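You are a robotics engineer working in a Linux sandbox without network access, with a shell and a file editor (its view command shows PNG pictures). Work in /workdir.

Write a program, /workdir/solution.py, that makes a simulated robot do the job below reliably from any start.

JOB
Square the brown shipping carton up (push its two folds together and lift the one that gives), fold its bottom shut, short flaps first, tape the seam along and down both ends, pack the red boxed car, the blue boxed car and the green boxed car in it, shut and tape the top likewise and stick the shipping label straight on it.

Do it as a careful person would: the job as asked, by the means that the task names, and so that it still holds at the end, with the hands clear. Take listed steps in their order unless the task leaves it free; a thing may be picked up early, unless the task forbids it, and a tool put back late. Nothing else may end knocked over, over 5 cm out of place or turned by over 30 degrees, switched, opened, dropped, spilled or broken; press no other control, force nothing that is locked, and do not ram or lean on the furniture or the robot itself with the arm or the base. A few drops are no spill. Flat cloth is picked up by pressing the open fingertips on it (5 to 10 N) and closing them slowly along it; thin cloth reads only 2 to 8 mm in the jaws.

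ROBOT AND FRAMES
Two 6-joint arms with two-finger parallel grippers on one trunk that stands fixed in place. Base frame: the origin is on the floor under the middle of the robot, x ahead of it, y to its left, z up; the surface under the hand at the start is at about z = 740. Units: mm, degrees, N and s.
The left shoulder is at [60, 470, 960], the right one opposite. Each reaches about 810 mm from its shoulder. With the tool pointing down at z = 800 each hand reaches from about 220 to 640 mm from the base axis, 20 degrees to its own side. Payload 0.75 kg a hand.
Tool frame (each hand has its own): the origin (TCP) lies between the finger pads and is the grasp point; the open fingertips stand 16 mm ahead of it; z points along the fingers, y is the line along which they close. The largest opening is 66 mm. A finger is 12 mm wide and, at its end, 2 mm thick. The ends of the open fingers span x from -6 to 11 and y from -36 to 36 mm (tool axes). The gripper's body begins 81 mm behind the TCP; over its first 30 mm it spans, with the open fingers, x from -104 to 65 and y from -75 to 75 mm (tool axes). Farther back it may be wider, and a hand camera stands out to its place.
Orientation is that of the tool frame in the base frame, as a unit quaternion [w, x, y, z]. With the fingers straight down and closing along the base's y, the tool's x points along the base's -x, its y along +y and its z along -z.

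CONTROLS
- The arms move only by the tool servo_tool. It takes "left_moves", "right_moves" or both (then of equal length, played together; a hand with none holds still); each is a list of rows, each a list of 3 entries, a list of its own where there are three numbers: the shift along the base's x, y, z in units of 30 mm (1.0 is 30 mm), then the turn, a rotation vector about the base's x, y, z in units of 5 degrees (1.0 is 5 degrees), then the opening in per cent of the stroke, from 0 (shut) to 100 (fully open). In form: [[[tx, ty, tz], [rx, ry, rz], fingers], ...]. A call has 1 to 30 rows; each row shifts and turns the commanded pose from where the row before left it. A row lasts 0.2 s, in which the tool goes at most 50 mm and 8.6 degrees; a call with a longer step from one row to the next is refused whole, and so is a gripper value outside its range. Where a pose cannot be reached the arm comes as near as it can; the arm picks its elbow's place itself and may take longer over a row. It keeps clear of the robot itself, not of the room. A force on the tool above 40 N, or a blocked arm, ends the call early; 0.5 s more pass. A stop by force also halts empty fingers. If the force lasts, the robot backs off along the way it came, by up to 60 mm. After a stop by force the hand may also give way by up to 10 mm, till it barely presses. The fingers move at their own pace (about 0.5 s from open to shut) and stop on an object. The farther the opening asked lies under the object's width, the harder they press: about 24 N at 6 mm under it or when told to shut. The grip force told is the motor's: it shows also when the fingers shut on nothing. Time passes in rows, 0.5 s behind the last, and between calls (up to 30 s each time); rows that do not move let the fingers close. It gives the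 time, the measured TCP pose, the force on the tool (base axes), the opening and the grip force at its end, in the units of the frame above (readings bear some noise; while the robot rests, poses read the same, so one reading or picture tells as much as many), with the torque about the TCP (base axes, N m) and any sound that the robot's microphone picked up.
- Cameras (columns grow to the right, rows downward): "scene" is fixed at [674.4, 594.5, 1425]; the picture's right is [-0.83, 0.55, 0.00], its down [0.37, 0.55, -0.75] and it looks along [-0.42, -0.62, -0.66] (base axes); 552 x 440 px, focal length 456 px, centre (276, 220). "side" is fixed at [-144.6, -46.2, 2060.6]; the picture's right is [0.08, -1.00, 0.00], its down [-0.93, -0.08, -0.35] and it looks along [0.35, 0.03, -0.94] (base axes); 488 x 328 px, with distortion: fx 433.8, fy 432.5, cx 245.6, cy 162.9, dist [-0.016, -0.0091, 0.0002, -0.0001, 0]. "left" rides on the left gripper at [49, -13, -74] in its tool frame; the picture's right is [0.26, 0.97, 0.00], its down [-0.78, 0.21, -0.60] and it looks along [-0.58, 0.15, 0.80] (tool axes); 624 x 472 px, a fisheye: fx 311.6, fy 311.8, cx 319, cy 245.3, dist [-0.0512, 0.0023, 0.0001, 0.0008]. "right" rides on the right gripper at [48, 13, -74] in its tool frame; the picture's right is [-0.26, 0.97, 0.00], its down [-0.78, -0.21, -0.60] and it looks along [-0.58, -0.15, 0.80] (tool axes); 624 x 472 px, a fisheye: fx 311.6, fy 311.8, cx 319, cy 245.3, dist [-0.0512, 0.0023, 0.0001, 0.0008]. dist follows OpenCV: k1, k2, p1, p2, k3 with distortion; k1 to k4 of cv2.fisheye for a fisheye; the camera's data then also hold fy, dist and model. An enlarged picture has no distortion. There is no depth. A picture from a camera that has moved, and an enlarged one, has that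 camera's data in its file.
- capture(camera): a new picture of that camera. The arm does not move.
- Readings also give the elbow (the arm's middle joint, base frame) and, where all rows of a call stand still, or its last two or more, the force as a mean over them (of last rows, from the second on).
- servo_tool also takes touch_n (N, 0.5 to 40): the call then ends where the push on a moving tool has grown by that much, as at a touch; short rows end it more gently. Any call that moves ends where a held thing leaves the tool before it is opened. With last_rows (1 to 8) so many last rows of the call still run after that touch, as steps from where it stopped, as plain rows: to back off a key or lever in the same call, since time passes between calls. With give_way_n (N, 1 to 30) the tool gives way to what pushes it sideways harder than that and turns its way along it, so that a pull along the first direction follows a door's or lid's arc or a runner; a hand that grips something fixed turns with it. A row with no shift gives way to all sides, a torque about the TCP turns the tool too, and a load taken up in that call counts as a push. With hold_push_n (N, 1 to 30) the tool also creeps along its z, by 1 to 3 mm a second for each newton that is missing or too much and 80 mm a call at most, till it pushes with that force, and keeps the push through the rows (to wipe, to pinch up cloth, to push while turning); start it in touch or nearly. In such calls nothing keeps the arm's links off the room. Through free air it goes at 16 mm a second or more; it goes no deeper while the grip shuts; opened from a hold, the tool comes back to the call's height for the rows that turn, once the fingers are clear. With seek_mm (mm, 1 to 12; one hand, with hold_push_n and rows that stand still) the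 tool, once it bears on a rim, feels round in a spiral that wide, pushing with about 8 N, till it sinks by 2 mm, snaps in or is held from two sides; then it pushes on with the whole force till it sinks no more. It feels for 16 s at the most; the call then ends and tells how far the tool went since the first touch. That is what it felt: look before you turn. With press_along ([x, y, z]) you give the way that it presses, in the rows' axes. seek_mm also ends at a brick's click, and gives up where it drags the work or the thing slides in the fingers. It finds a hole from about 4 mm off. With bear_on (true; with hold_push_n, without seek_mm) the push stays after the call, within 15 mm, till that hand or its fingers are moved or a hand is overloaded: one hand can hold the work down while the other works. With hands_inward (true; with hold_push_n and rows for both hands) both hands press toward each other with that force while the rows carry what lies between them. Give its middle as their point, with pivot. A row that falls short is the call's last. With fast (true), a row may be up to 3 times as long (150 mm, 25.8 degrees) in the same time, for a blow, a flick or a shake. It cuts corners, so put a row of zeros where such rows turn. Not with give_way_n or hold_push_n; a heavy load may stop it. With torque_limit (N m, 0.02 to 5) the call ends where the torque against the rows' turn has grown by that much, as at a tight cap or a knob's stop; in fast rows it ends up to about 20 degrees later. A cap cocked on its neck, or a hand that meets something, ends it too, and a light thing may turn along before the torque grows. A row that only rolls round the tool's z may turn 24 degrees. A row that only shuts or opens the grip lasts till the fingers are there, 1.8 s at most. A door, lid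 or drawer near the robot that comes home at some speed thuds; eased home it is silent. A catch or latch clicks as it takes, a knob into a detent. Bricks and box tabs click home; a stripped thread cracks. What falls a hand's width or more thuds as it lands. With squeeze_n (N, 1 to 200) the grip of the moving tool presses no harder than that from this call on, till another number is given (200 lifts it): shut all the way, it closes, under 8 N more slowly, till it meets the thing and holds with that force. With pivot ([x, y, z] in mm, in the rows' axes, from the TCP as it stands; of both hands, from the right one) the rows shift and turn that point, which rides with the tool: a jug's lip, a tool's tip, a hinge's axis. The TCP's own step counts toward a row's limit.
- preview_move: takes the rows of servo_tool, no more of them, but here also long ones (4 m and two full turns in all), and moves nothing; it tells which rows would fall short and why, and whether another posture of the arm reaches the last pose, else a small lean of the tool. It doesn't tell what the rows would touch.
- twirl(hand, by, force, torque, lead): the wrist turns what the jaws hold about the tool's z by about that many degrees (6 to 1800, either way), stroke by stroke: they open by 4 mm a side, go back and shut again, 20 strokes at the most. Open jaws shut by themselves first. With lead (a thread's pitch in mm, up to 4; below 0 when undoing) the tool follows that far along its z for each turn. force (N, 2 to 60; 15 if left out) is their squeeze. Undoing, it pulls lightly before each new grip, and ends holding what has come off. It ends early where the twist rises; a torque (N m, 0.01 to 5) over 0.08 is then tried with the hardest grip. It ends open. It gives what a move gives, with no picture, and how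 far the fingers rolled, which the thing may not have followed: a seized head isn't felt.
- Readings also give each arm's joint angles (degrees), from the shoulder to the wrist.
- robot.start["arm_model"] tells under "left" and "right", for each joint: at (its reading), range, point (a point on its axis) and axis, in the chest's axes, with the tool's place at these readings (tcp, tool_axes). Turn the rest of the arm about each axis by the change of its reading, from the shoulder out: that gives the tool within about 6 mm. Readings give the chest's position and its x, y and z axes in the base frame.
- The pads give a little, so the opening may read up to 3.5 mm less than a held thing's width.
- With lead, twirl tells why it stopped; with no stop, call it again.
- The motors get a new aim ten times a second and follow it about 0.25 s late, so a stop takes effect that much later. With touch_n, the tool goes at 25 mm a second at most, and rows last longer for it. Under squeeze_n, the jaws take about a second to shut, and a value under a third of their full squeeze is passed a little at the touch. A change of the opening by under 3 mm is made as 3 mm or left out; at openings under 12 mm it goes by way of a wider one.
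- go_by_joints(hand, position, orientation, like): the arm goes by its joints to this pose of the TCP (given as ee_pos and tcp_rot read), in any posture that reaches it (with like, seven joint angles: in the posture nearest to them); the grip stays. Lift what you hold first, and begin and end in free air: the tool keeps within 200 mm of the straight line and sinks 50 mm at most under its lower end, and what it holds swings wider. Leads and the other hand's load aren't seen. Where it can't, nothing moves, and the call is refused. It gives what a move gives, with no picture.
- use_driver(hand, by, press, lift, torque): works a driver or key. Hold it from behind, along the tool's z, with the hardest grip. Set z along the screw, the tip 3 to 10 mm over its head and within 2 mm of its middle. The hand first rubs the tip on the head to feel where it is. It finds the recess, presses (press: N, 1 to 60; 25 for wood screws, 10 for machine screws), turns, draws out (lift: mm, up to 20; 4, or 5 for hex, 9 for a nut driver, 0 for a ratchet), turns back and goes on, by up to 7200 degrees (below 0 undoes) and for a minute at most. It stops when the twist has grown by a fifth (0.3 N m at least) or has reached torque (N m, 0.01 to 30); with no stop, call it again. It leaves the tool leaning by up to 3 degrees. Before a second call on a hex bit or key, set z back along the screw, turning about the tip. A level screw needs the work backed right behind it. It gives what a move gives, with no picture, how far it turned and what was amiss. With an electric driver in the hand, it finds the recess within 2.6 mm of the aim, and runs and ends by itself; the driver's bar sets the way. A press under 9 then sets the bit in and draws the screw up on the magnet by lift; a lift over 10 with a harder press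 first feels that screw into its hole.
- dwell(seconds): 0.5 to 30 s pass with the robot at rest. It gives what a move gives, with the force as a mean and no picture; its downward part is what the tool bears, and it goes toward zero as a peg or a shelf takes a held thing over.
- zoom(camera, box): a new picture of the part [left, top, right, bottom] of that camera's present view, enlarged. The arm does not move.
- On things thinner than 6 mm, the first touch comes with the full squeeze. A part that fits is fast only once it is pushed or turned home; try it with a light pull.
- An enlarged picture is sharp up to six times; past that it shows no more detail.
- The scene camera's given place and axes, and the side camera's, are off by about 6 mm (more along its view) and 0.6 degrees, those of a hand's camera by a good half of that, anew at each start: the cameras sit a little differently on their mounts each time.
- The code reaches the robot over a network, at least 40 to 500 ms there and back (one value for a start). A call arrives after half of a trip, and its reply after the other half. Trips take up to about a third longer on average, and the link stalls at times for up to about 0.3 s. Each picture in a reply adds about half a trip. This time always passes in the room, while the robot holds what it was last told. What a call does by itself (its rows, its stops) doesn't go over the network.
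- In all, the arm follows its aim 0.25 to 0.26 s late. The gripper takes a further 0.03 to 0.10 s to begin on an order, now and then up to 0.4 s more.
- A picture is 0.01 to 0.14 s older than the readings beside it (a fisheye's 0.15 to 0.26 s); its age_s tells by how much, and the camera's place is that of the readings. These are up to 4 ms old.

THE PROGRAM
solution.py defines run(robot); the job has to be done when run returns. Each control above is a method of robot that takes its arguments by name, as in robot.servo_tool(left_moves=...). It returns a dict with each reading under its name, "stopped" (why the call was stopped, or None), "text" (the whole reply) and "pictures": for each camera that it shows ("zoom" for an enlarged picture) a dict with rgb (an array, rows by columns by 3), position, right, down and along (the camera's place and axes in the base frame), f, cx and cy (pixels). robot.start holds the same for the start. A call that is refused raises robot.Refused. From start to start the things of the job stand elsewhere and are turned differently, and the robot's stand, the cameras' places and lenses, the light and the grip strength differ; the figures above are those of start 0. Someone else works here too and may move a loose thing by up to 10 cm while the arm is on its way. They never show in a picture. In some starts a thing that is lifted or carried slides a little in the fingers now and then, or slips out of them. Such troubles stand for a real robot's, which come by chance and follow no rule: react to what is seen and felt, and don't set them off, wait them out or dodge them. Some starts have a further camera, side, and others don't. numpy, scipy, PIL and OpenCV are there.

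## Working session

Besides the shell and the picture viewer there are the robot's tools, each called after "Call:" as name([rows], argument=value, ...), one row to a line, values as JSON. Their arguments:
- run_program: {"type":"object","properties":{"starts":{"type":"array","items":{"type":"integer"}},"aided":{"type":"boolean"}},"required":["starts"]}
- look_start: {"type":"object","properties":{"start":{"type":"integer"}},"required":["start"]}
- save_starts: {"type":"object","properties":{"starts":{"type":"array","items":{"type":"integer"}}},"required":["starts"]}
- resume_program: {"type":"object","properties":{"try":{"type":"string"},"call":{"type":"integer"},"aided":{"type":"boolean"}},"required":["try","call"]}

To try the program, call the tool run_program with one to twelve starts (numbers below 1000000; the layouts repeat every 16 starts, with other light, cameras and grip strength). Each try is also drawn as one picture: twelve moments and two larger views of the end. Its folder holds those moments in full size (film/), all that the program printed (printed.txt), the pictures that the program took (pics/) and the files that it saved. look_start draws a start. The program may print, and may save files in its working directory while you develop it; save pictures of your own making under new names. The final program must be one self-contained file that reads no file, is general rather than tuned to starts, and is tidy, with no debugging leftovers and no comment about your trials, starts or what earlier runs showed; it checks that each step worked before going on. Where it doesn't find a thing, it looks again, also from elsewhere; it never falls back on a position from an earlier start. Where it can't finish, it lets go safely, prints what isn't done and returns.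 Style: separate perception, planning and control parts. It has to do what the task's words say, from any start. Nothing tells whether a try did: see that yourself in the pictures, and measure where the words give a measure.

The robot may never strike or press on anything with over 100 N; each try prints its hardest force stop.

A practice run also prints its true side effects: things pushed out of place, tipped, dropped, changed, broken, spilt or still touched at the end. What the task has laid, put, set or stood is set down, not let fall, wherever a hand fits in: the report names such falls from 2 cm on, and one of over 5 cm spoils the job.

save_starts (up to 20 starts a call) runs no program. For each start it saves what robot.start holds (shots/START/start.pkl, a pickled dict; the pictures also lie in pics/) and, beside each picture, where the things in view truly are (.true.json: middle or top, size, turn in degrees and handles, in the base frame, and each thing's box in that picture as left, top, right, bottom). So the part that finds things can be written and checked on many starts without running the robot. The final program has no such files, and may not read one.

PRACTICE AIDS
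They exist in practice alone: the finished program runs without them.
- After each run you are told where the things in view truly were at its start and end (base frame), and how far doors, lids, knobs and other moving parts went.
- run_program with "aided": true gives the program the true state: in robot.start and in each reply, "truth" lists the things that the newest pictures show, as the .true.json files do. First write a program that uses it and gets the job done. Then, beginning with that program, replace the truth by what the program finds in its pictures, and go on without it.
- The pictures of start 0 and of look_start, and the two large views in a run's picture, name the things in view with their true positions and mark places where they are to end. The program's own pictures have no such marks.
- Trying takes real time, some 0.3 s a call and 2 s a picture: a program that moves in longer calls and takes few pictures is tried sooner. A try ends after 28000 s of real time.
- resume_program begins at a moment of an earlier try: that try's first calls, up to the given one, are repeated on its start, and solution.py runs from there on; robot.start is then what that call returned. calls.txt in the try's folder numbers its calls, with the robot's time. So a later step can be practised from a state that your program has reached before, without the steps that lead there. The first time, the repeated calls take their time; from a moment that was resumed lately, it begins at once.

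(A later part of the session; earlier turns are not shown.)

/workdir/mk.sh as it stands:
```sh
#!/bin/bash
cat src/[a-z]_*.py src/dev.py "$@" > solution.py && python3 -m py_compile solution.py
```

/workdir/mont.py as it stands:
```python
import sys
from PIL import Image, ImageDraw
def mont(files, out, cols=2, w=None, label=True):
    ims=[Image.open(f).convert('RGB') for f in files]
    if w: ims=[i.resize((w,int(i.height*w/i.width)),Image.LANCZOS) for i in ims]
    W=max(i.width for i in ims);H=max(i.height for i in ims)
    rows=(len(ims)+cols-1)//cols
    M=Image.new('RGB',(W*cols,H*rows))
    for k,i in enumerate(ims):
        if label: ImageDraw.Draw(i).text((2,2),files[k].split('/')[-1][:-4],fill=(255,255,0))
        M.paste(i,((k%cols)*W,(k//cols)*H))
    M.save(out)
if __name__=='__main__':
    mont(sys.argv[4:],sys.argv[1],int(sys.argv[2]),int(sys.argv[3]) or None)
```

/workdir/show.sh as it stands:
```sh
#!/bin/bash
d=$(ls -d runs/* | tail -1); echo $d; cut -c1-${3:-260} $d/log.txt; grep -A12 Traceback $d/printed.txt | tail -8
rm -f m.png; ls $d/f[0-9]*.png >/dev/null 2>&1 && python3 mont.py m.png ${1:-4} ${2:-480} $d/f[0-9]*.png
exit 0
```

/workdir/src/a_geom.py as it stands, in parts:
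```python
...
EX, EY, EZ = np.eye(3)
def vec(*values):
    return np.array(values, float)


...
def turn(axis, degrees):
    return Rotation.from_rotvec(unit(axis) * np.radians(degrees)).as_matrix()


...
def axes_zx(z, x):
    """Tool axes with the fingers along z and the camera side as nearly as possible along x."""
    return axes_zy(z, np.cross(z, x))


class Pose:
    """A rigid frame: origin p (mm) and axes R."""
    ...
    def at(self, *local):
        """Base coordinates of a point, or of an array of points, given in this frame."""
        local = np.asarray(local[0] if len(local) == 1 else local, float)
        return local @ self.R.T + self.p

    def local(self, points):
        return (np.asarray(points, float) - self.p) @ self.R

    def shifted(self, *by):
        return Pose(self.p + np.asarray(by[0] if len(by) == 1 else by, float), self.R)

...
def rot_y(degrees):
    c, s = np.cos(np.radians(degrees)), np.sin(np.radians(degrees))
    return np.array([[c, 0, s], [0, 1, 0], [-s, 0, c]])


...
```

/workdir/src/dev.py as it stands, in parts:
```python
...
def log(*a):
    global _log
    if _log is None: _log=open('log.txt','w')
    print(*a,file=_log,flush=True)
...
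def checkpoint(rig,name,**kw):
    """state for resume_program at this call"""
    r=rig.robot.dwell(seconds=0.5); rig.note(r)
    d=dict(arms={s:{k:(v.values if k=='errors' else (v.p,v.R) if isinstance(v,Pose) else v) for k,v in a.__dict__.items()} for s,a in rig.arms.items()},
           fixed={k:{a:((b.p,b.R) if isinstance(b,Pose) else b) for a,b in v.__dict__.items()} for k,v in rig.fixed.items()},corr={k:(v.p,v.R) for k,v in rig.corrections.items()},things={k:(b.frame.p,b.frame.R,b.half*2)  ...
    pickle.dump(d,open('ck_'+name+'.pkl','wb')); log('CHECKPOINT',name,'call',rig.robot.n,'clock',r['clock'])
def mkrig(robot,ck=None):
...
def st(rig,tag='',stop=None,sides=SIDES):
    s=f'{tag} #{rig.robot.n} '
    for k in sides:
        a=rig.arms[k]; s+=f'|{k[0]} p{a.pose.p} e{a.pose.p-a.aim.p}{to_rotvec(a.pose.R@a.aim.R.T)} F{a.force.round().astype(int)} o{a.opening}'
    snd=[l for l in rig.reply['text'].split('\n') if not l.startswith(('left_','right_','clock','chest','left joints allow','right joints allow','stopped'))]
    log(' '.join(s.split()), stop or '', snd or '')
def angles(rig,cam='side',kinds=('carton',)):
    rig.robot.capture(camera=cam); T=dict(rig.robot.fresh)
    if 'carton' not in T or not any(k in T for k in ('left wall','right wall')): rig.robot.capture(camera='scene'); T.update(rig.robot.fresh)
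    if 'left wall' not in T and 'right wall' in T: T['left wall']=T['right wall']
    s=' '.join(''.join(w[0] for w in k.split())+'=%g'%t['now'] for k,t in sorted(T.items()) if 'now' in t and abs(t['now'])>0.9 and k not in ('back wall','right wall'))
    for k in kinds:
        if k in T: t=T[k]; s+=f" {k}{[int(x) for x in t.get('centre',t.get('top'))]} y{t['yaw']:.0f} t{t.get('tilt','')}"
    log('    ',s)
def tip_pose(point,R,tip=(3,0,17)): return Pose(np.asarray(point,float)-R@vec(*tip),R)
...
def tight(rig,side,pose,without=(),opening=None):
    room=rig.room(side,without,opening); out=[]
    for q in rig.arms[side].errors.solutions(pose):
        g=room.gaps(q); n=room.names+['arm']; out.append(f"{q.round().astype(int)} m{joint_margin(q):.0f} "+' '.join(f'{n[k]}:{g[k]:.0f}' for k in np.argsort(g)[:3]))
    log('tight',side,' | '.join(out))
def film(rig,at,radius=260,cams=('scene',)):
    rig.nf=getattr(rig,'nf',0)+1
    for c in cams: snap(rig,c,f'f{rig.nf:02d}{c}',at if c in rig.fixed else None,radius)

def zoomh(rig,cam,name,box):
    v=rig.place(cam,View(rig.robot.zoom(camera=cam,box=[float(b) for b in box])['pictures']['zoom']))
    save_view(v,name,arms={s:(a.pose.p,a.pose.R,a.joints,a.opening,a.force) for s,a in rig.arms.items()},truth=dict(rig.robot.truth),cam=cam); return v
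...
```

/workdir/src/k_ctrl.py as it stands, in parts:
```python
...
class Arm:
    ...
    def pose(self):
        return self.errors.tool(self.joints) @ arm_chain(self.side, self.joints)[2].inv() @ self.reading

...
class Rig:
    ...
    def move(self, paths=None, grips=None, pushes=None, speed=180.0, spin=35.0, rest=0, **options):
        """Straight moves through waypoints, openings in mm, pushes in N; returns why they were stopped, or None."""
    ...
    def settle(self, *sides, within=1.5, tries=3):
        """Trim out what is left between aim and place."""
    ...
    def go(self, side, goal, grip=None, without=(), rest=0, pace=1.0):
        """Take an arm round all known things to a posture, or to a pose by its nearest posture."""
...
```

Call:
resume_program(try="029_start1", call=95, aided=true)

```text
start 1: the program ran to its end; ended at 189 s after 29 calls; force stops 0; side effects: ship carton left is still touched; ship gun is still touched; picture: runs/031_start1/film.png
truly, at the start (base frame, mm): brown shipping carton middle [495.0, 66.0, 742.0], turned -103.0 degrees; red boxed car middle [405.0, 366.0, 761.0], turned -53.0 degrees; brown shipping carton inside top [449.0, 76.0, 816.0], turned -103.0 degrees; blue boxed car middle [659.0, 246.0, 761.0], turned -18.0 degrees; green boxed car middle [543.0, 375.0, 761.0], turned -80.0 degrees; shipping label middle [643.0, -376.0, 815.0], turned -59.0 degrees; brown shipping carton left bottom flap middle [417.0, 112.0, 748.0], turned to 0.0 degrees (shut 90.0, open 0.0); brown shipping carton back bottom flap middle [375.0, -56.0, 751.0], turned to 0.0 degrees (shut 90.0, open 0.0); brown shipping carton front bottom flap middle [407.0, 86.0, 742.0], turned to 0.0 degrees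 (shut 90.0, open 0.0); brown shipping carton left wall middle [501.0, 93.0, 748.0], turned to 2.0 degrees (shut 90.0, open 0.0); brown shipping carton back wall middle [463.0, -75.0, 751.0], turned to 178.0 degrees (shut 90.0, open 0.0); brown shipping carton left top flap middle [585.0, 74.0, 748.0], turned to 0.0 degrees (shut 90.0, open 0.0); brown shipping carton front top flap middle [583.0, 46.0, 742.0], turned to 0.0 degrees (shut 90.0, open 0.0); brown shipping carton back top flap middle [551.0, -95.0, 751.0], turned to 0.0 degrees (shut 90.0, open 0.0)
truly, at the end (base frame, mm): brown shipping carton middle [496.0, 65.0, 742.0], turned -103.0 degrees; red boxed car middle [405.0, 366.0, 761.0], turned -53.0 degrees; brown shipping carton inside top [450.0, 75.0, 816.0], turned -103.0 degrees; blue boxed car middle [659.0, 246.0, 761.0], turned -18.0 degrees; green boxed car middle [543.0, 375.0, 761.0], turned -80.0 degrees; shipping label middle [643.0, -376.0, 815.0], turned -59.0 degrees; brown shipping carton left wall middle [502.0, 92.0, 748.0], turned to 2.0 degrees (shut 90.0, open 0.0); red tape gun middle [377.0, -6.0, 896.0], turned -14.0 degrees; brown shipping carton left top flap middle [586.0, 73.0, 748.0], turned to 0.0 degrees (shut 90.0, open 0.0); brown shipping carton left bottom flap middle [418.0, 111.0, 748.0], turned to 0.0 degrees (shut 90.0, open 0.0); brown shipping carton front top flap middle [584.0, 45.0, 742.0], turned to 0.0 degrees (shut 90.0, open 0.0); brown shipping carton front bottom flap middle [408.0, 85.0, 742.0], turned to 0.1 degrees (shut 90.0, open 0.0); brown shipping carton back bottom flap middle [376.0, -57.0, 751.0], turned to 0.0 degrees (shut 90.0, open 0.0); brown shipping carton back wall middle [464.0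, -76.0, 751.0], turned to 178.0 degrees (shut 90.0, open 0.0); brown shipping carton back top flap middle [552.0, -96.0, 750.0], turned to 0.5 degrees (shut 90.0, open 0.0); carton leaflet middle [868.0, 84.0, 873.0], turned -91.0 degrees
truly, parts that move: brown shipping carton left bottom flap turns from 90 (shut) to 0 (open) degrees: 0 at the start, 0 to 0 on the way, 0 at the end; brown shipping carton back bottom flap turns from 90 (shut) to 0 (open) degrees: 0 at the start, 0 to 0 on the way, 0 at the end; brown shipping carton front bottom flap turns from 90 (shut) to 0 (open) degrees: 0 at the start, 0 to 0.1 on the way, 0.1 at the end; brown shipping carton left wall turns from 90 (shut) to 0 (open) degrees: 2 at the start, 2 to 2 on the way, 2 at the end; brown shipping carton back wall turns from 90 (shut) to 0 (open) degrees: 178 at the start, 178 to 178 on the way, 178 at the end; brown shipping carton left top flap turns from 90 (shut) to 0 (open) degrees: 0 at the start, 0 to 0 on the way, 0 at the end; brown shipping carton front top flap turns from 90 (shut) to 0 (open) degrees: 0 at the start, 0 to 0 on the way, 0 at the end; brown shipping carton back top flap turns from 90 (shut) to 0 (open) degrees: 0 at the start, 0 to 0.6 on the way, 0.5 at the end
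```

```bash
cd /workdir && ./show.sh 2 560
```

```text
runs/031_start1
    gun c [ 38.8 -16.8  45.2] h [-18.6  -0.8 -29.5] droop 52.5 side -9.7 []
{'name': 'red tape gun', 'centre': [514.0, -35.0, 917.0], 'size': [307.0, 125.0, 58.0], 'yaw': -13.0, 'tilt': 89, 'foot_top_z': [764.0, 1070.0], 'handles': [[437.0, -18.0, 971.0]]}
down #105 |r p[461.5 -20.4 931.2] e[ 1.1 -0.6 3.3][-0.3 -0.6 0.1] F[0 0 0] o21.6  
press #106 |r p[460. -20.7 928.5] e[-0.4 -0.9 0.5][-0.4 -0.1 0.3] F[0 0 1] o21.6  
    gun c [ 38.7 -17.3  44.2] h [-19.3  -1.6 -29.3] droop 51.7 side -9.5 []
roll #108 |r p[420.6 -10.7 927. ] e[-0.8 0.1 -1. ][-1.2 -0.7 1.3] F[ 7 10 -6] o21.6  
    gun c [ 39.2 -17.1  44. ] h [-18.6  -1.3 -29.8] droop 51.9 side -9.6 []
press #112 |r p[418.8 -10.2 926.3] e[-2.6 0.6 -1.6][-1.3 -0.5 1.4] F[1 1 2] o21.6  
    gun c [ 38.5 -17.6  43.7] h [-18.9  -0.7 -29.5] droop 51.9 side -10.3 []
roll #114 |r p[374.2 -0.4 924.3] e[ 1.5 -0.8 -3.6][-2.1 -0.8 1.7] F[ 5 9 -4] o21.6  
    gun c [ 39.  -18.2  43.3] h [-18.1  -0.8 -30.3] droop 52.2 side -10.6 []
press #118 |r p[371.2 -0.2 922.9] e[-1.4 -0.6 -5. ][-1.8 -0.3 1.6] F[2 3 3] o21.9  
    gun c [ 38.9 -19.1  42.8] h [-18.9   0.7 -30.3] droop 51.7 side -12.0 []
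roll #120 |r p[323.9 10.2 919.9] e[-0. -1.5 -8. ][-3.1 -0.5 1.8] F[ 4 8 -2] o21.9  
    gun c [ 38.6 -20.9  42.7] h [-18.2   0.3 -30.5] droop 52.2 side -12.9 []
CHECKPOINT rolled call 124 clock 189.2
```

View /workdir/m.png

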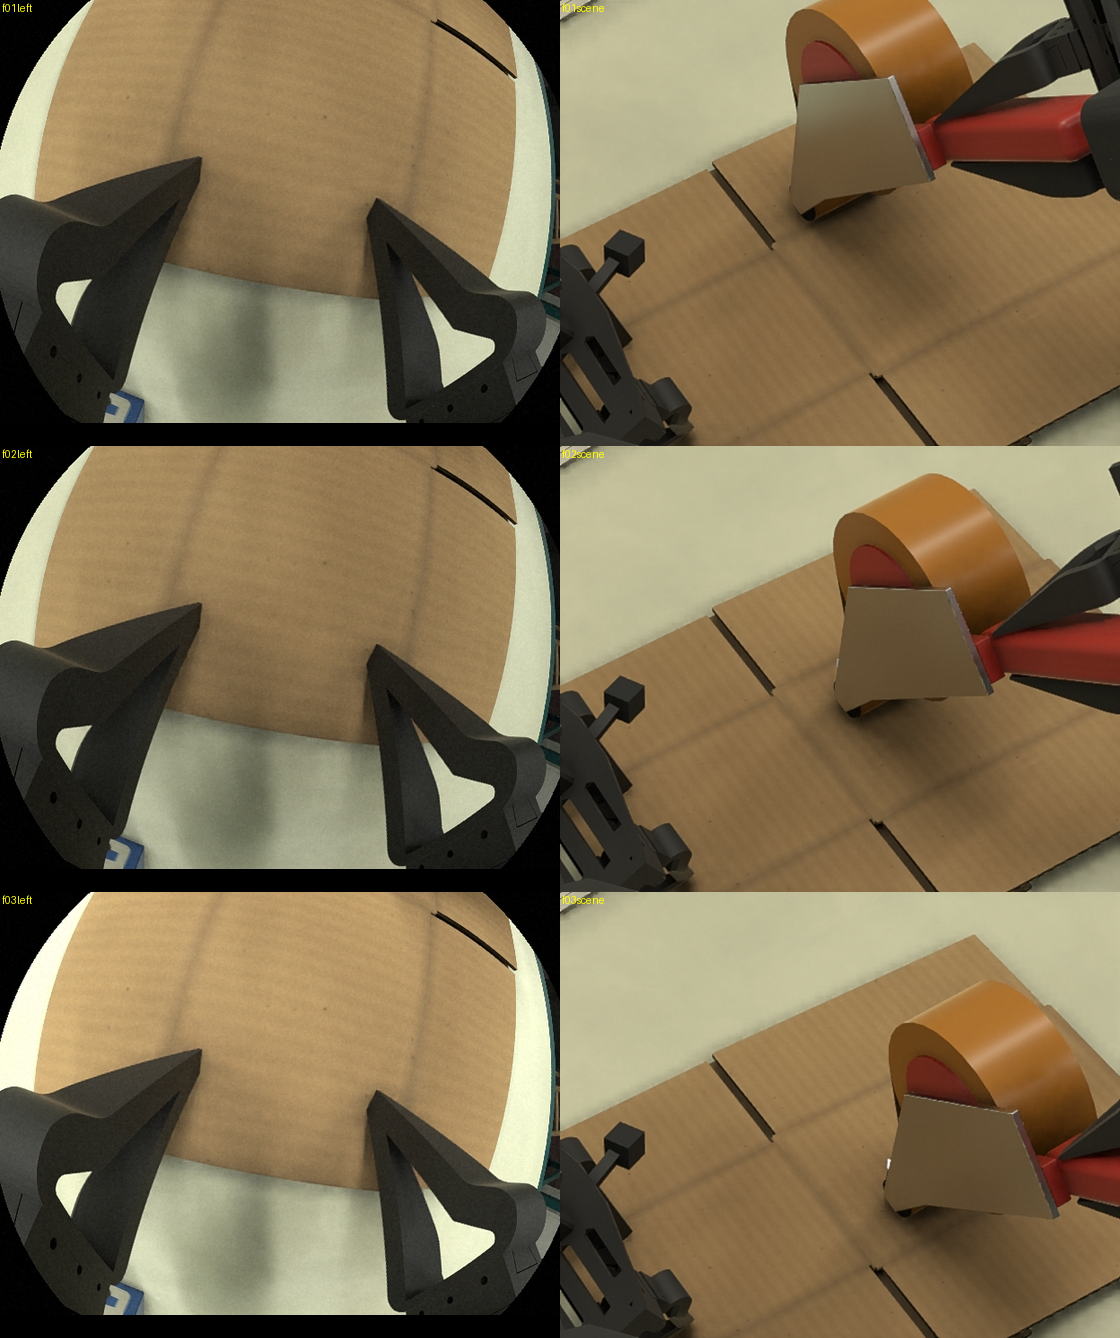

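```bash
cd /workdir && cat > exp/e18.py <<'E'
def run(robot):
    rig=mkrig(robot,'026_start1/ck_pinned'); C=Pose(*rig.kw['C']); u,v=C.x,C.y
    RR=axes_zx(turn(v,58)@-EZ,v); sr=-np.sign(RR[2,1]); tr=(3,35*sr,17)
    R=lambda uu,z: tip_pose(C.at(uu,-42,z),RR,tr)
    tight(rig,'right',R(252,2),('red tape',)); tight(rig,'right',R(252,2))
    rig.move({'right':[rig.right.aim.shifted(0,0,15),R(252,15)]},speed=60,rest=1); rig.settle('right')
    rig.move({'right':R(252,1)},speed=30); rig.move(pushes={'right':-6*EZ},rest=1); z0=C.local(rig.right.pose.at(tr))[2]; st(rig,f'table {z0:.1f}',None)
    s=rig.move({'right':R(252,z0)},pushes={'right':-1*EZ},rest=1)
    s=rig.move({'right':R(236,z0)},speed=20,rest=1); st(rig,'in',s); angles(rig); p0=C.local(rig.right.pose.at(tr)); log(p0)
    film(rig,C.at(70,0,40),cams=('right','scene'))
    def W(a): p=vec(100,0,3.7)+rot_y(-a+2)@vec(135,0,-2); return R(p[0],p[2])
    for a in (10,20,30,40,50,60):
        s=rig.move({'right':W(a)},speed=40,rest=1); st(rig,f'up{a}',s,['right']); angles(rig)
        if s: break
    film(rig,C.at(70,0,40),cams=('right','scene'))
    checkpoint(rig,'open',C=(C.p,C.R))
    s=rig.move({'right':[W(45),W(30),W(20),W(20).shifted(u*40)]},speed=60,rest=1); angles(rig); rig.robot.dwell(seconds=3); angles(rig); film(rig,C.at(70,0,40))
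E
./mk.sh exp/e18.py
```

```text
(no output)
```

Call:
resume_program(try="026_start1", call=114, aided=true)

```text
start 1: the program ran to its end; ended at 231 s after 32 calls; force stops 1, the hardest at 41 N; side effects: ship carton front bottom is still touched; picture: runs/032_start1/film.png
truly, at the start (base frame, mm): brown shipping carton middle [495.0, 66.0, 742.0], turned -103.0 degrees; red boxed car middle [405.0, 366.0, 761.0], turned -53.0 degrees; brown shipping carton inside top [449.0, 76.0, 816.0], turned -103.0 degrees; blue boxed car middle [659.0, 246.0, 761.0], turned -18.0 degrees; green boxed car middle [543.0, 375.0, 761.0], turned -80.0 degrees; shipping label middle [643.0, -376.0, 815.0], turned -59.0 degrees; brown shipping carton left bottom flap middle [417.0, 112.0, 748.0], turned to 0.0 degrees (shut 90.0, open 0.0); brown shipping carton back bottom flap middle [375.0, -56.0, 751.0], turned to 0.0 degrees (shut 90.0, open 0.0); brown shipping carton front bottom flap middle [407.0, 86.0, 742.0], turned to 0.0 degrees (shut 90.0, open 0.0); brown shipping carton left wall middle [501.0, 93.0, 748.0], turned to 2.0 degrees (shut 90.0, open 0.0); brown shipping carton back wall middle [463.0, -75.0, 751.0], turned to 178.0 degrees (shut 90.0, open 0.0); brown shipping carton left top flap middle [585.0, 74.0, 748.0], turned to 0.0 degrees (shut 90.0, open 0.0); brown shipping carton front top flap middle [583.0, 46.0, 742.0], turned to 0.0 degrees (shut 90.0, open 0.0); brown shipping carton back top flap middle [551.0, -95.0, 751.0], turned to 0.0 degrees (shut 90.0, open 0.0)
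truly, at the end (base frame, mm): brown shipping carton middle [492.0, 60.0, 742.0], turned -99.0 degrees; red boxed car middle [405.0, 366.0, 761.0], turned -53.0 degrees; brown shipping carton inside top [445.0, 67.0, 816.0], turned -99.0 degrees; blue boxed car middle [659.0, 246.0, 761.0], turned -18.0 degrees; green boxed car middle [543.0, 375.0, 761.0], turned -80.0 degrees; shipping label middle [643.0, -376.0, 815.0], turned -59.0 degrees; brown shipping carton front bottom flap middle [403.0, 74.0, 742.0], turned to -0.0 degrees (shut 90.0, open 0.0); brown shipping carton back bottom flap middle [385.0, -70.0, 771.0], turned to -32.9 degrees (shut 90.0, open 0.0); brown shipping carton left bottom flap middle [411.0, 101.0, 748.0], turned to 0.2 degrees (shut 90.0, open 0.0); brown shipping carton right bottom flap middle [379.0, -97.0, 744.0], turned to 0.1 degrees (shut 90.0, open 0.0); brown shipping carton right wall middle [464.0, -111.0, 744.0], turned to 2.0 degrees (shut 90.0, open 0.0); brown shipping carton back wall middle [468.0, -83.0, 751.0], turned to 178.0 degrees (shut 90.0, open 0.0); brown shipping carton left wall middle [496.0, 87.0, 748.0], turned to 2.0 degrees (shut 90.0, open 0.0); brown shipping carton right top flap middle [549.0, -124.0, 744.0], turned to -0.0 degrees (shut 90.0, open 0.0); red tape gun middle [403.0, -347.0, 769.0], turned -64.0 degrees; brown shipping carton back top flap middle [557.0, -98.0, 750.0], turned to 0.4 degrees (shut 90.0, open 0.0)
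truly, parts that move: brown shipping carton left bottom flap turns from 90 (shut) to 0 (open) degrees: 0 at the start, 0 to 0.2 on the way, 0.2 at the end; brown shipping carton back bottom flap turns from 90 (shut) to 0 (open) degrees: 0 at the start, -59.2 to 0 on the way, -32.9 at the end; brown shipping carton front bottom flap turns from 90 (shut) to 0 (open) degrees: 0 at the start, -0.2 to 0 on the way, -0 at the end; brown shipping carton left wall turns from 90 (shut) to 0 (open) degrees: 2 at the start, 2 to 2 on the way, 2 at the end; brown shipping carton back wall turns from 90 (shut) to 0 (open) degrees: 178 at the start, 178 to 178 on the way, 178 at the end; brown shipping carton left top flap turns from 90 (shut) to 0 (open) degrees: 0 at the start, -0.4 to 0 on the way, -0.4 at the end; brown shipping carton front top flap turns from 90 (shut) to 0 (open) degrees: 0 at the start, 0 to 0.8 on the way, 0.7 at the end; brown shipping carton back top flap turns from 90 (shut) to 0 (open) degrees: 0 at the start, -0.2 to 0.5 on the way, 0.4 at the end
```

```bash
cd /workdir && ./show.sh 3 520
```

```text
runs/032_start1
tight right [ 25  36 123 109  44 107] m34 table:3 robot:103 arm:121 | [ 25  36 123 -71 -50 -73] m34 table:3 robot:103 arm:121
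tight right [ 25  36 123 109  44 107] m34 red tape gun:-41 table:3 robot:103 | [ 25  36 123 -71 -50 -73] m34 red tape gun:-41 table:3 robot:103
table 22.1 #120 |l p[370.1 12.2 763.5] e[-2.1 0.8 1.2][ 0.5 0.2 -1. ] F[0 2 2] o30.0|r p[ 406.5 -170.4 800.9] e[ 0.1 -0.2 0.6][-0. -0.2 0.3] F[2 1 5] o66.0  ['stops so far: 1, the hardest at 41 N']
in #122 |l p[370.1 12.3 763.8] e[-2.1 0.9 1.5][ 0.4 0.2 -0.9] F[-1 1 0] o30.0|r p[ 404.2 -154.5 805.1] e[1.4 0.9 4.4][ 0.4 -1.4 0.6] F[-5 -3 4] o66.0  ['stops so far: 1, the hardest at 41 N']
     bbf=-32.9 lw=2
[234.3 -39.9  26.4]
up10 #127 |r p[ 404.5 -152.8 803.5] e[1.3 0.6 4.3][ 0.4 -1.2 0.5] F[-5 -4 4] o66.0  ['stops so far: 1, the hardest at 41 N']
     bbf=-32.9 lw=2 carton[492, 60, 742] y-99 t0
up20 #129 |r p[ 406.6 -147.8 825.4] e[2.3 0.8 3.2][ 0.3 -0.9 0.8] F[ 1 -1 -8] o66.0  ['stops so far: 1, the hardest at 41 N']
     bbf=-32.9 lw=2 carton[492, 60, 742] y-99 t0
up30 #131 |r p[ 406.9 -137.9 847.4] e[0.8 2. 3.4][ 0.4 -1. 0.8] F[ 1 0 -7] o66.0  ['stops so far: 1, the hardest at 41 N']
     bbf=-32.9 lw=2 carton[492, 60, 742] y-99 t0
up40 #133 |r p[ 410.4 -126. 866.7] e[1.7 1.7 2.8][ 0.2 -0.8 0.6] F[ 1 0 -8] o66.0  ['stops so far: 1, the hardest at 41 N']
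     bbf=-32.9 lw=2 carton[492, 60, 742] y-99 t0
up50 #135 |r p[ 413. -109.6 885.4] e[1. 2.7 4. ][ 0.5 -0.9 0.6] F[ 1 0 -6] o66.0  ['stops so far: 1, the hardest at 41 N']
     bbf=-32.9 lw=2 carton[492, 60, 742] y-99 t0
up60 #137 |r p[417.4 -92.9 899.9] e[1.6 1.1 4.1][ 0.1 -0.8 0.7] F[ 1 1 -6] o66.0  ['stops so far: 1, the hardest at 41 N']
     bbf=-32.9 lw=2 carton[492, 60, 742] y-99 t0
CHECKPOINT open call 141 clock 223.3
     bbf=-32.9 lw=2 carton[492, 60, 742] y-99 t0
     bbf=-32.9 lw=2 carton[492, 60, 742] y-99 t0
```

View /workdir/m.png

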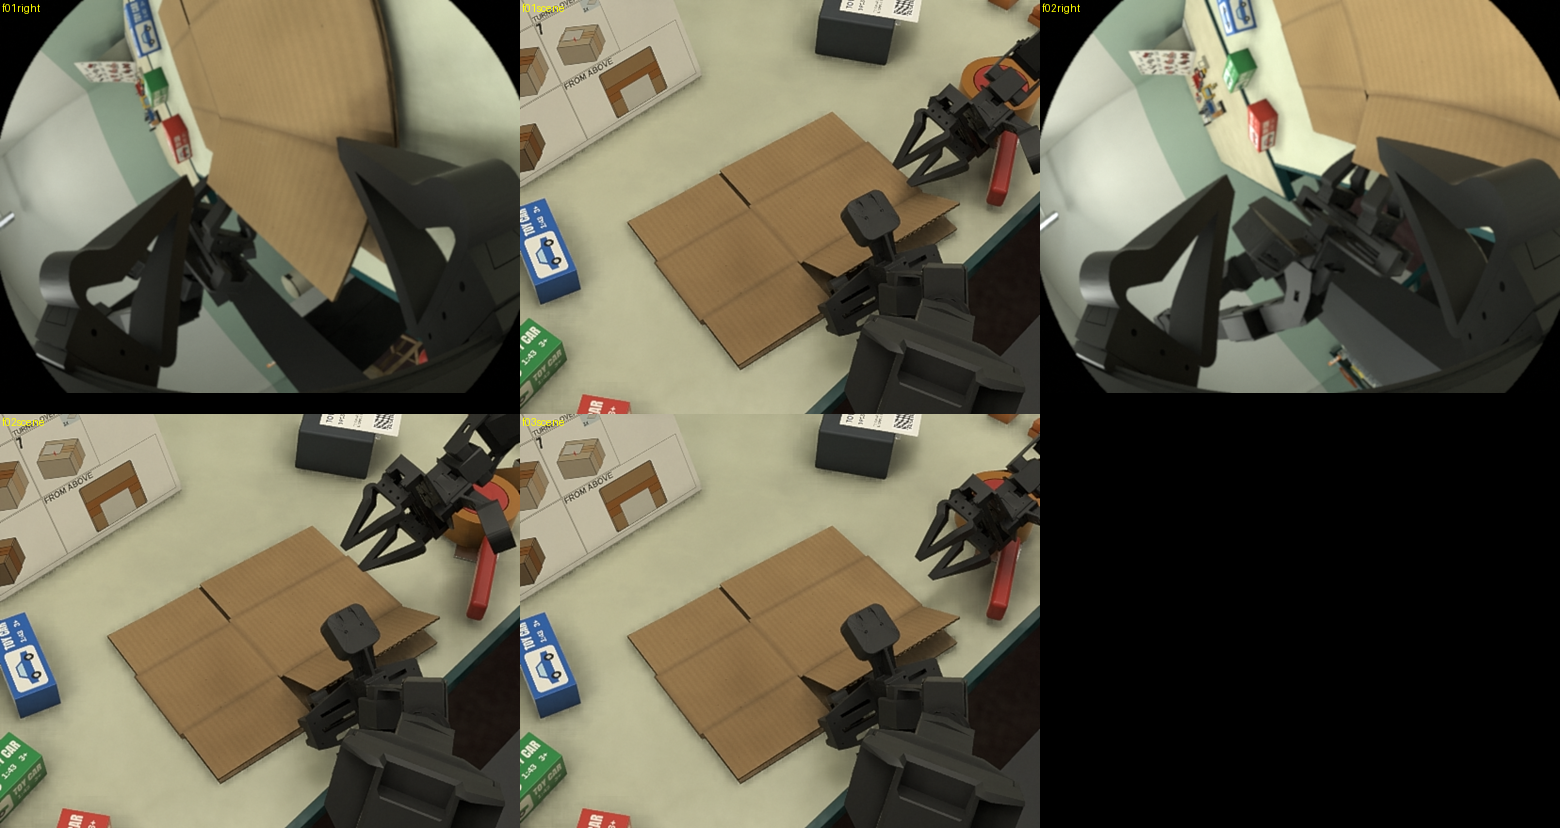

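```bash
cd /workdir && for r in 014 015 016 017 018 019 020; do echo "== $r"; d=$(ls -d runs/${r}_*); sed -n '/^def run/,$p' $d/solution.py | grep -E "axes_z|tip_pose|hold_push|inward" | cut -c1-170 | head -4; grep -E "lw=" $d/log.txt | sed 's/.*lw=/lw=/' | cut -c1-40 | tr '\n' ';' | cut -c1-420; echo; done; echo; cut -c1-230 runs/025_start1/log.txt | tail -14
```

```text
== 014
    RL=axes_zx(turn(v,-48)@-EZ,-u); RR=axes_zx(turn(v,4)@-EZ,-v)
    L=lambda uu,z: tip_pose(C.at(uu,0,z),RL,(9,0,17))
    R=lambda uu,z,R=RR: tip_pose(C.at(uu,0,z),R)
lw=2 carton[402, 114, 742] y-105 t0;lw=2 rbf=0 rw=2 carton[405, 118, 743] y-;lw=2 rbf=0 rw=2 carton[407, 119, 747] y-;lw=2 rbf=0 rw=2 carton[410, 123, 751] y-;lw=2 rbf=0 rw=2 carton[418, 134, 764] y-;lw=2 rbf=0 rw=2 carton[434, 153, 773] y-;lw=2 rbf=0 rw=2 carton[449, 181, 779] y-;lw=2 rbf=0 rw=2 carton[459, 194, 777] y-;lw=2 rbf=0 rw=2 carton[458, 185, 742] y-;lw=2 rbf=0 rw=2 carton[458, 185, 742] y-;

== 015
    RL=lambda t: axes_zx(turn(v,-t)@-EZ,u); RR=lambda t: axes_zx(turn(v,t)@-EZ,-u)
    L=lambda uu,z,t=12: tip_pose(C.at(uu,0,z),RL(t),(9,0,17))
    R=lambda uu,z,t=12: tip_pose(C.at(uu,0,z),RR(t),(9,0,17))
lw=2 rbf=0 rw=2 carton[396, 104, 742] y-;lw=2 rbf=0 rw=2 carton[398, 106, 742] y-;lw=2 rbf=0 rw=2 carton[399, 106, 742] y-;lw=2 rbf=0 rw=2 carton[399, 109, 743] y-;lw=2 rbf=0 rw=2 carton[398, 109, 745] y-;lw=2 rbf=0 rw=2 carton[398, 109, 747] y-;lw=2 rbf=0 rw=2 carton[397, 108, 752] y-;

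== 016
    RL=lambda t: axes_zx(turn(u,t)@-EZ,v); RR=lambda t: axes_zx(turn(v,t)@-EZ,-u)
    L=lambda vv,z,t=13: tip_pose(C.at(3,vv,z),RL(t),(9,0,17))
    R=lambda uu,z,t=12: tip_pose(C.at(uu,-40,z),RR(t),(9,0,17))
lw=2 rbf=-0 rw=2 carton[401, 102, 742] y;lw=2 rbf=-0 rw=2 carton[402, 102, 742] y;lw=2 rbf=-0 rw=2 carton[405, 105, 742] y;lw=2 rbf=-0 rw=2 carton[405, 106, 742] y;lw=2 rbf=-0 rw=2 carton[405, 106, 742] y;lw=2 rbf=-0 rw=2 carton[405, 106, 742] y;lw=2 rbf=-0 rw=2 carton[405, 106, 742] y;lw=2 rbf=-0 rw=2 carton[405, 106, 742] y;lw=2 rbf=-0 rw=2 carton[405, 106, 742] y;lw=2 rbf=-0 rw=2 carton[405, 106, 742] y;

== 017

== 018
    RL=lambda t: axes_zx(turn(u,t)@-EZ,-v); RR=lambda t: axes_zx(turn(v,t)@-EZ,-u)
    L=lambda vv,z,t=8: tip_pose(C.at(3,vv,z),RL(t),(-2.5,0,17))
    R=lambda uu,z,t=12: tip_pose(C.at(uu,-40,z),RR(t),(9,0,17))
lw=2 rbf=-0 rw=2 carton[403, 100, 742] y;lw=2 rbf=-0 rw=2 carton[408, 95, 742] y-;lw=2 rbf=-0 rw=2 carton[410, 100, 742] y;lw=2.3 rbf=-0 rw=2.3 carton[410, 101, 74;lw=2.2 rbf=-0 rw=2.2 carton[410, 103, 76;lw=2 rbf=0 rw=2 carton[414, 104, 742] y-;lw=2 rbf=0 rw=2 carton[414, 104, 742] y-;lw=2 rbf=0 rw=2 carton[414, 104, 742] y-;lw=2 rbf=0 rw=2 carton[414, 104, 742] y-;

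== 019
    RD=axes_zx(-EZ,-v)
    goto(rig,{'right':tip_pose(C.at(85,15,12.5),RD)},100)
    s=rig.move({'right':tip_pose(C.at(85,15,13),RD)},speed=100,rest=1); st(rig,'on',s,['right'])
    s=rig.move({'right':tip_pose(C.at(85,15,13),RD)},speed=60,rest=1); st(rig,'drag',s,['right']); angles(rig); log(C.p)

== 020
    RD=axes_zx(turn(v,35)@-EZ,u); tp=lambda p,R: tip_pose(p,R,(9,0,17))
    RL=axes_zx(turn(u,38)@-EZ,-v)
    L=lambda vv,z: tip_pose(C.at(0,vv,z),RL,(-2.5,0,17))
    RR=lambda t: axes_zx(turn(v,t)@-EZ,-u)
lw=2 rbf=-0 rw=2 carton[432, 96, 742] y-;lw=2 rbf=-0 rw=2 carton[432, 95, 742] y-;lw=2 rbf=-0 rw=2 carton[434, 95, 742] y-;lw=2 rbf=-0 rw=2 carton[435, 94, 742] y-;lw=2 rbf=-0 rw=2 carton[435, 94, 742] y-;lw=2 rbf=-0 rw=2 carton[437, 94, 742] y-;lw=2 rbf=-0 rw=2 carton[443, 90, 742] y-;lw=2 rbf=-0 rw=2 carton[452, 83, 742] y-;lw=2 rbf=-0 rw=2 carton[453, 83, 742] y-;lw=2 rbf=-0 rw=2 carton[455, 94, 742] y-;lw=2 rbf=-


CHECKPOINT pinned call 117 clock 178.7
in #118 |l p[416.1 0.1 780.7] e[-0.8 0. -1.8][-0.5 0.4 -0.2] F[ 2 -3 17] o63.6|r p[ 430.4 -167.1 779.3] e[ 4.5 -6.4 0.1][-0.1 0.4 -1.2] F[-10 -12 16] o65.7  
     bbf=-27.8 lw=2 carton[492, 59, 742] y-101 t0
up8 #120 |r p[ 428.7 -163.8 787.4] e[ 2.4 -5.7 -6. ][-0.8 0.1 -0.4] F[ 2 -2 -9] o66.0  
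     bbf=-27.7 lw=5.6 carton[492, 59, 742] y-101 t0
up16 #122 |r p[ 429.2 -161.2 804.7] e[ 2.3 -6.1 -7.5][-0.6 0.3 -0.5] F[ 2 -2 -10] o66.0  
     bbf=-27.7 lw=12.6 carton[492, 59, 742] y-101 t0
up30 #124 |r p[ 430.2 -158.1 820.4] e[ 1. -14.3 -23.3][-2.3 1.4 -0.9] F[ 4 -3 -23] o66.0  
     bbf=-27.2 lw=18 carton[492, 59, 742] y-101 t0
up45 #126 |r p[ 440.3 -154.1 829.2] e[ 7.3 -30.2 -43.9][-3.8 2.6 -2. ] F[ 13 -4 -35] o66.0  
     bbf=-26.5 lw=18.2 carton[495, 62, 745] y-99 t2
     bbf=-26.6 lw=18.2 carton[495, 63, 744] y-99 t1
     bbf=-26.6 lw=18.1 carton[495, 63, 744] y-99 t1
CHECKPOINT open call 135 clock 195.7
```

```bash
cd /workdir && cat > exp/e19.py <<'E'
def run(robot):
    rig=mkrig(robot,'023_start1/ck_cal'); C=Pose(*rig.kw['C']); u,v=C.x,C.y
    RL=axes_zx(turn(v,-20)@-EZ,u); RR=axes_zx(turn(v,20)@-EZ,-u); tp=(9,0,17)
    L=lambda uu,z: tip_pose(C.at(uu,-10,z),RL,tp); R=lambda uu,z: tip_pose(C.at(uu,-10,z),RR,tp)
    tight(rig,'left',L(-106,4)); tight(rig,'right',R(251,4))
    rig.go('left',L(-106,25),grip=50); rig.go('right',R(251,25),grip=50); rig.settle('left','right')
    rig.move({'left':L(-106,4),'right':R(251,4)},speed=40); rig.move(pushes={'left':-6*EZ,'right':-6*EZ},rest=1)
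    zl,zr=[C.local(a.pose.at(tp))[2] for a in (rig.left,rig.right)]; st(rig,f'table {zl:.1f} {zr:.1f}')
    checkpoint(rig,'table',C=(C.p,C.R),zl=zl,zr=zr)
    def rep(tag,s): st(rig,tag+f' L{C.local(rig.left.pose.at(tp))} R{C.local(rig.right.pose.at(tp))}',s); angles(rig)
    s=rig.move({'left':L(-106,zl),'right':R(251,zr+4.8)},pushes={'left':0*EZ,'right':0*EZ},rest=1); rig.settle('left','right',within=0.6); rep('ready',s)
    s=rig.move({'left':L(-100,zl),'right':R(245,zr+4.8)},speed=15,pushes={'left':4*u,'right':-4*u},rest=1); rep('touch',s)
    zoomh(rig,'left','f00l',(150,120,500,380)); zoomh(rig,'right','f00r',(150,120,500,380))
    for f in (15,24,30):
        s=rig.move(pushes={'left':f*u,'right':-f*u},rest=1); rep(f'push{f}',s)
        if s: return
    for h in (8,18,30):
        s=rig.move({'right':R(245-h*h/250,zr+4.8+h)},speed=20,rest=1); rep(f'lift{h}',s)
        if s: return
    film(rig,C.at(70,0,30))
E
./mk.sh exp/e19.py
```

```text
(no output)
```

Call:
resume_program(try="023_start1", call=50, aided=true)

```text
start 1: the program ran to its end; ended at 135 s after 30 calls; force stops 0; side effects: none; picture: runs/033_start1/film.png
truly, at the start (base frame, mm): brown shipping carton middle [495.0, 66.0, 742.0], turned -103.0 degrees; red boxed car middle [405.0, 366.0, 761.0], turned -53.0 degrees; brown shipping carton inside top [449.0, 76.0, 816.0], turned -103.0 degrees; blue boxed car middle [659.0, 246.0, 761.0], turned -18.0 degrees; green boxed car middle [543.0, 375.0, 761.0], turned -80.0 degrees; shipping label middle [643.0, -376.0, 815.0], turned -59.0 degrees; brown shipping carton left bottom flap middle [417.0, 112.0, 748.0], turned to 0.0 degrees (shut 90.0, open 0.0); brown shipping carton back bottom flap middle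 [375.0, -56.0, 751.0], turned to 0.0 degrees (shut 90.0, open 0.0); brown shipping carton front bottom flap middle [407.0, 86.0, 742.0], turned to 0.0 degrees (shut 90.0, open 0.0); brown shipping carton left wall middle [501.0, 93.0, 748.0], turned to 2.0 degrees (shut 90.0, open 0.0); brown shipping carton back wall middle [463.0, -75.0, 751.0], turned to 178.0 degrees (shut 90.0, open 0.0); brown shipping carton left top flap middle [585.0, 74.0, 748.0], turned to 0.0 degrees (shut 90.0, open 0.0); brown shipping carton front top flap middle [583.0, 46.0, 742.0], turned to 0.0 degrees (shut 90.0, open 0.0); brown shipping carton back top flap middle [551.0, -95.0, 751.0], turned to 0.0 degrees (shut 90.0, open 0.0)
truly, at the end (base frame, mm): brown shipping carton middle [493.0, 49.0, 742.0], turned -103.0 degrees; red boxed car middle [405.0, 366.0, 761.0], turned -53.0 degrees; brown shipping carton inside top [447.0, 60.0, 816.0], turned -103.0 degrees; blue boxed car middle [659.0, 246.0, 761.0], turned -18.0 degrees; green boxed car middle [543.0, 375.0, 761.0], turned -80.0 degrees; shipping label middle [643.0, -376.0, 815.0], turned -59.0 degrees; brown shipping carton left wall middle [500.0, 76.0, 748.0], turned to 2.0 degrees (shut 90.0, open 0.0); brown shipping carton back wall middle [460.0, -92.0, 751.0], turned to 178.0 degrees (shut 90.0, open 0.0); brown shipping carton left bottom flap middle [416.0, 96.0, 748.0], turned to 0.0 degrees (shut 90.0, open 0.0); brown shipping carton back bottom flap middle [372.0, -71.0, 751.0], turned to 0.0 degrees (shut 90.0, open 0.0); brown shipping carton left top flap middle [583.0, 56.0, 748.0], turned to 0.0 degrees (shut 90.0, open 0.0); brown shipping carton back top flap middle [548.0, -113.0, 751.0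], turned to 0.0 degrees (shut 90.0, open 0.0); brown shipping carton front bottom flap middle [406.0, 70.0, 742.0], turned to 0.0 degrees (shut 90.0, open 0.0); brown shipping carton front top flap middle [581.0, 28.0, 742.0], turned to 0.0 degrees (shut 90.0, open 0.0); red tape gun middle [402.0, -348.0, 769.0], turned -70.0 degrees; label feeder middle [666.0, -362.0, 777.0], turned -59.0 degrees
truly, parts that move: brown shipping carton left bottom flap turns from 90 (shut) to 0 (open) degrees: 0 at the start, 0 to 0 on the way, 0 at the end; brown shipping carton back bottom flap turns from 90 (shut) to 0 (open) degrees: 0 at the start, 0 to 0 on the way, 0 at the end; brown shipping carton front bottom flap turns from 90 (shut) to 0 (open) degrees: 0 at the start, 0 to 0 on the way, 0 at the end; brown shipping carton left wall turns from 90 (shut) to 0 (open) degrees: 2 at the start, 2 to 2 on the way, 2 at the end; brown shipping carton back wall turns from 90 (shut) to 0 (open) degrees: 178 at the start, 178 to 178 on the way, 178 at the end; brown shipping carton left top flap turns from 90 (shut) to 0 (open) degrees: 0 at the start, 0 to 0 on the way, 0 at the end; brown shipping carton front top flap turns from 90 (shut) to 0 (open) degrees: 0 at the start, 0 to 0 on the way, 0 at the end; brown shipping carton back top flap turns from 90 (shut) to 0 (open) degrees: 0 at the start, 0 to 0 on the way, 0 at the end
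```

```bash
cd /workdir && ./show.sh 3 520
```

```text
runs/033_start1
tight left [26 50 75 22 54 92] m20 table:-2 green boxed car:23 blue boxed car:35 | [  26   50   75 -158  -55  -88] m17 table:-2 green boxed car:23 blue boxed car:35
tight right [ 33  34 107  27  26 105] m36 red tape gun:-15 table:1 label feeder:131 | [  33   34  107 -153  -31  -75] m22 red tape gun:-15 table:1 label feeder:131
table 5.9 5.6 #57 |l p[511.5 185.8 758.8] e[0.8 0.8 1.9][-0.2 -0.2 -0.2] F[ 8 -4 7] o49.8|r p[ 421.1 -190.6 758.6] e[-1.6 -0.2 1.7][-0.1 0.2 0.2] F[-4 -2 10] o49.5  
CHECKPOINT table call 58 clock 117.7
ready L[-105.9 -9.1 6. ] R[250.3 -9.9 11.1] #62 |l p[511.5 184.7 758.9] e[ 0.9 -0.3 0.1][ 0. -0.1 -0.1] F[-14 7 5] o49.8|r p[ 422.9 -189.8 764. ] e[0.2 0.6 0.6][ 0.1 -0.1 -0. ] F[ 2 2 -4] o50.1  
     lw=2 carton[495, 66, 742] y-103 t0
touch L[-101.3 -7.2 6. ] R[244.5 -7.9 11.6] #64 |l p[512.2 179.7 758.9] e[2.9 0.6 0.1][ 0.2 -0.1 0.4] F[-12 9 4] o50.1|r p[ 426.2 -184.5 764.5] e[2.1 0. 1.1][ 0.1 -0. -0.2] F[-8 -6 3] o50.1  
     lw=2 carton[496, 68, 742] y-103 t0
push15 L[-84.6 -10.7 8.5] R[232.7 -6.6 18.1] #68 |l p[505.3 164.6 761. ] e[ -4. -14.5 2.2][-1.5 0.2 -0.5] F[ 0 1 -2] o50.1|r p[ 429.8 -173.7 770.6] e[ 5.7 10.9 7.2][ 1.5 -1.3 -0.5] F[ 0 1 -4] o50.1  
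     lw=2 carton[494, 50, 742] y-103 t0
push24 L[-75.7 -10.8 11.7] R[226.3 -3.9 23.6] #70 |l p[503.1 156.1 764.1] e[ -6.3 -23. 5.3][-2.1 0.5 0. ] F[ 0 1 -4] o50.1|r p[ 433.6 -168.2 775.8] e[ 9.5 16.4 12.4][ 2.3 -2.2 -0.9] F[ 1 2 -6] o50.1  
     lw=2 carton[493, 49, 742] y-103 t0
push30 L[-70.7 -11.1 13.9] R[221.2 -2.4 28. ] #72 |l p[501.7 151.4 766.2] e[ -7.6 -27.7 7.4][-2.6 0.6 -0.2] F[ 5 -3 -6] o50.1|r p[ 436.1 -163.7 780. ] e[12. 20.9 16.7][ 2.7 -3.1 -0.7] F[ 2 1 -6] o50.1  
     lw=2 carton[493, 49, 742] y-103 t0
lift8 L[-70.6 -11. 14.4] R[221. -2.9 36.6] #74 |l p[501.8 151.3 766.6] e[ -7.5 -27.8 7.8][-2.8 0.6 -0.1] F[ 5 -2 -6] o50.1|r p[ 435.8 -163.4 788.6] e[11.7 20.9 17.3][ 2.7 -3.1 -0.1] F[ 4 4 -9] o50.1  
     lw=2 carton[493, 49, 742] y-103 t0
lift18 L[-70.2 -10.8 15.2] R[222.1 -4. 44.8] #76 |l p[501.9 150.9 767.4] e[ -7.4 -28.3 8.6][-2.8 0.6 -0.1] F[ 5 -2 -6] o50.1|r p[ 434.6 -164.2 796.8] e[10.2 19.1 15.5][ 2.6 -2.8 0. ] F[ 1 1 -8] o50.1  
     lw=2 carton[493, 49, 742] y-103 t0
lift30 L[-70.2 -10.2 15.7] R[220.2 -3.2 55.9] #78 |l p[502.5 150.7 767.8] e[ -6.8 -28.4 9. ][-2.8 0.4 -0.2] F[ 6 -2 -5] o50.1|r p[ 435.7 -162.5 808.1] e[10.8 18.6 14.7][ 2.4 -2.7 -0.1] F[ 1 1 -7] o50.1  
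     lw=2 carton[493, 49, 742] y-103 t0
```

View /workdir/m.png

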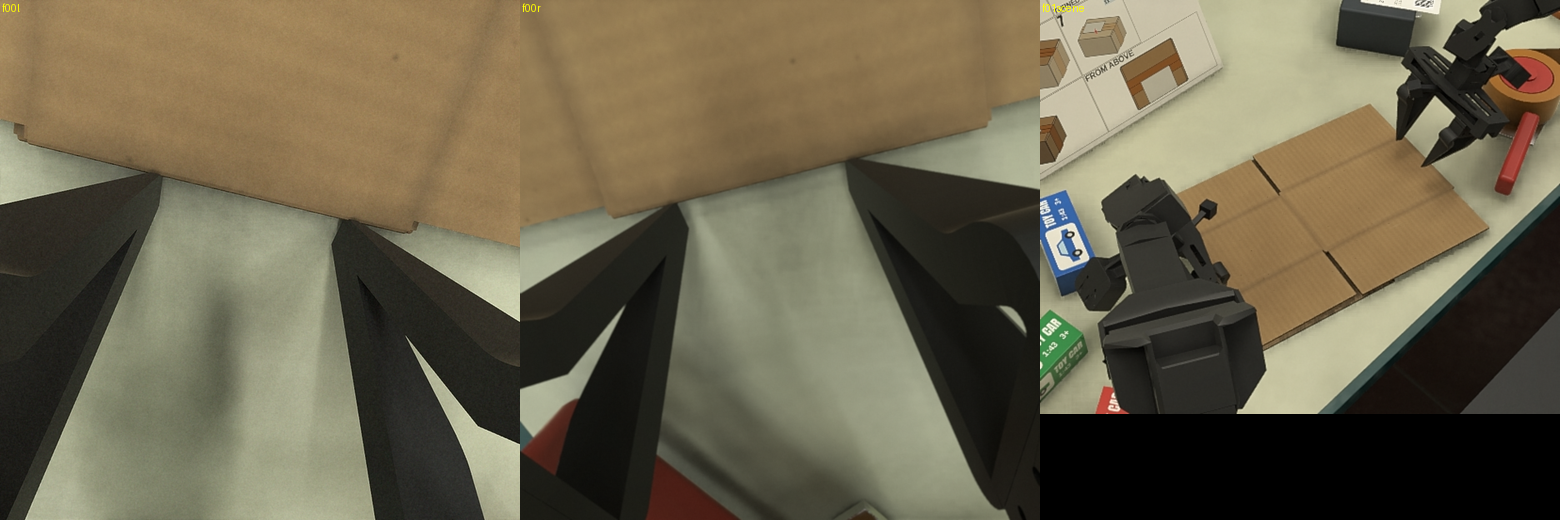

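```bash
cd /workdir && cat > exp/e20.py <<'E'
def run(robot):
    rig=mkrig(robot,'033_start1/ck_table'); C=Pose(*rig.kw['C']); u,v=C.x,C.y; zl,zr=rig.kw['zl'],rig.kw['zr']
    RL=axes_zx(turn(v,-20)@-EZ,u); RR=axes_zx(turn(v,20)@-EZ,-u); tp=(9,0,17)
    L=lambda uu,z: tip_pose(C.at(uu,-10,z),RL,tp); R=lambda uu,z: tip_pose(C.at(uu,-10,z),RR,tp)
    def rep(tag,s): log(tag,f'L{C.local(rig.left.pose.at(tp))} R{C.local(rig.right.pose.at(tp))}',rig.left.force,rig.right.force,s or ''); angles(rig)
    s=rig.move({'left':L(-106,zl-1),'right':R(251,zr+2.6)},pushes={'left':0*EZ,'right':0*EZ},rest=1); rig.settle('left','right',within=0.6); rep('ready',s)
    s=rig.move({'left':L(-98,zl-1),'right':R(243,zr+2.6)},speed=15,rest=1); rep('touch',s)
    for f in (6,13,20,26):
        s=rig.move(pushes={'left':f*u-2*EZ,'right':-f*u},rest=1); rep(f'push{f}',s)
        if s or C.local(rig.right.pose.at(tp))[2]>15: return
    zoomh(rig,'left','f00l',(150,120,500,380)); zoomh(rig,'right','f00r',(150,120,500,380))
    for h,f in ((8,26),(18,28),(30,30),(30,33),(30,36)):
        s=rig.move({'right':R(243-h*h/600,zr+2.6+h)},speed=20,rest=1,pushes={'left':f*u-2*EZ,'right':-f*u}); rep(f'lift{h} {f}',s)
        if s: break
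    film(rig,C.at(70,0,30))
E
./mk.sh exp/e20.py
```

```text
(no output)
```

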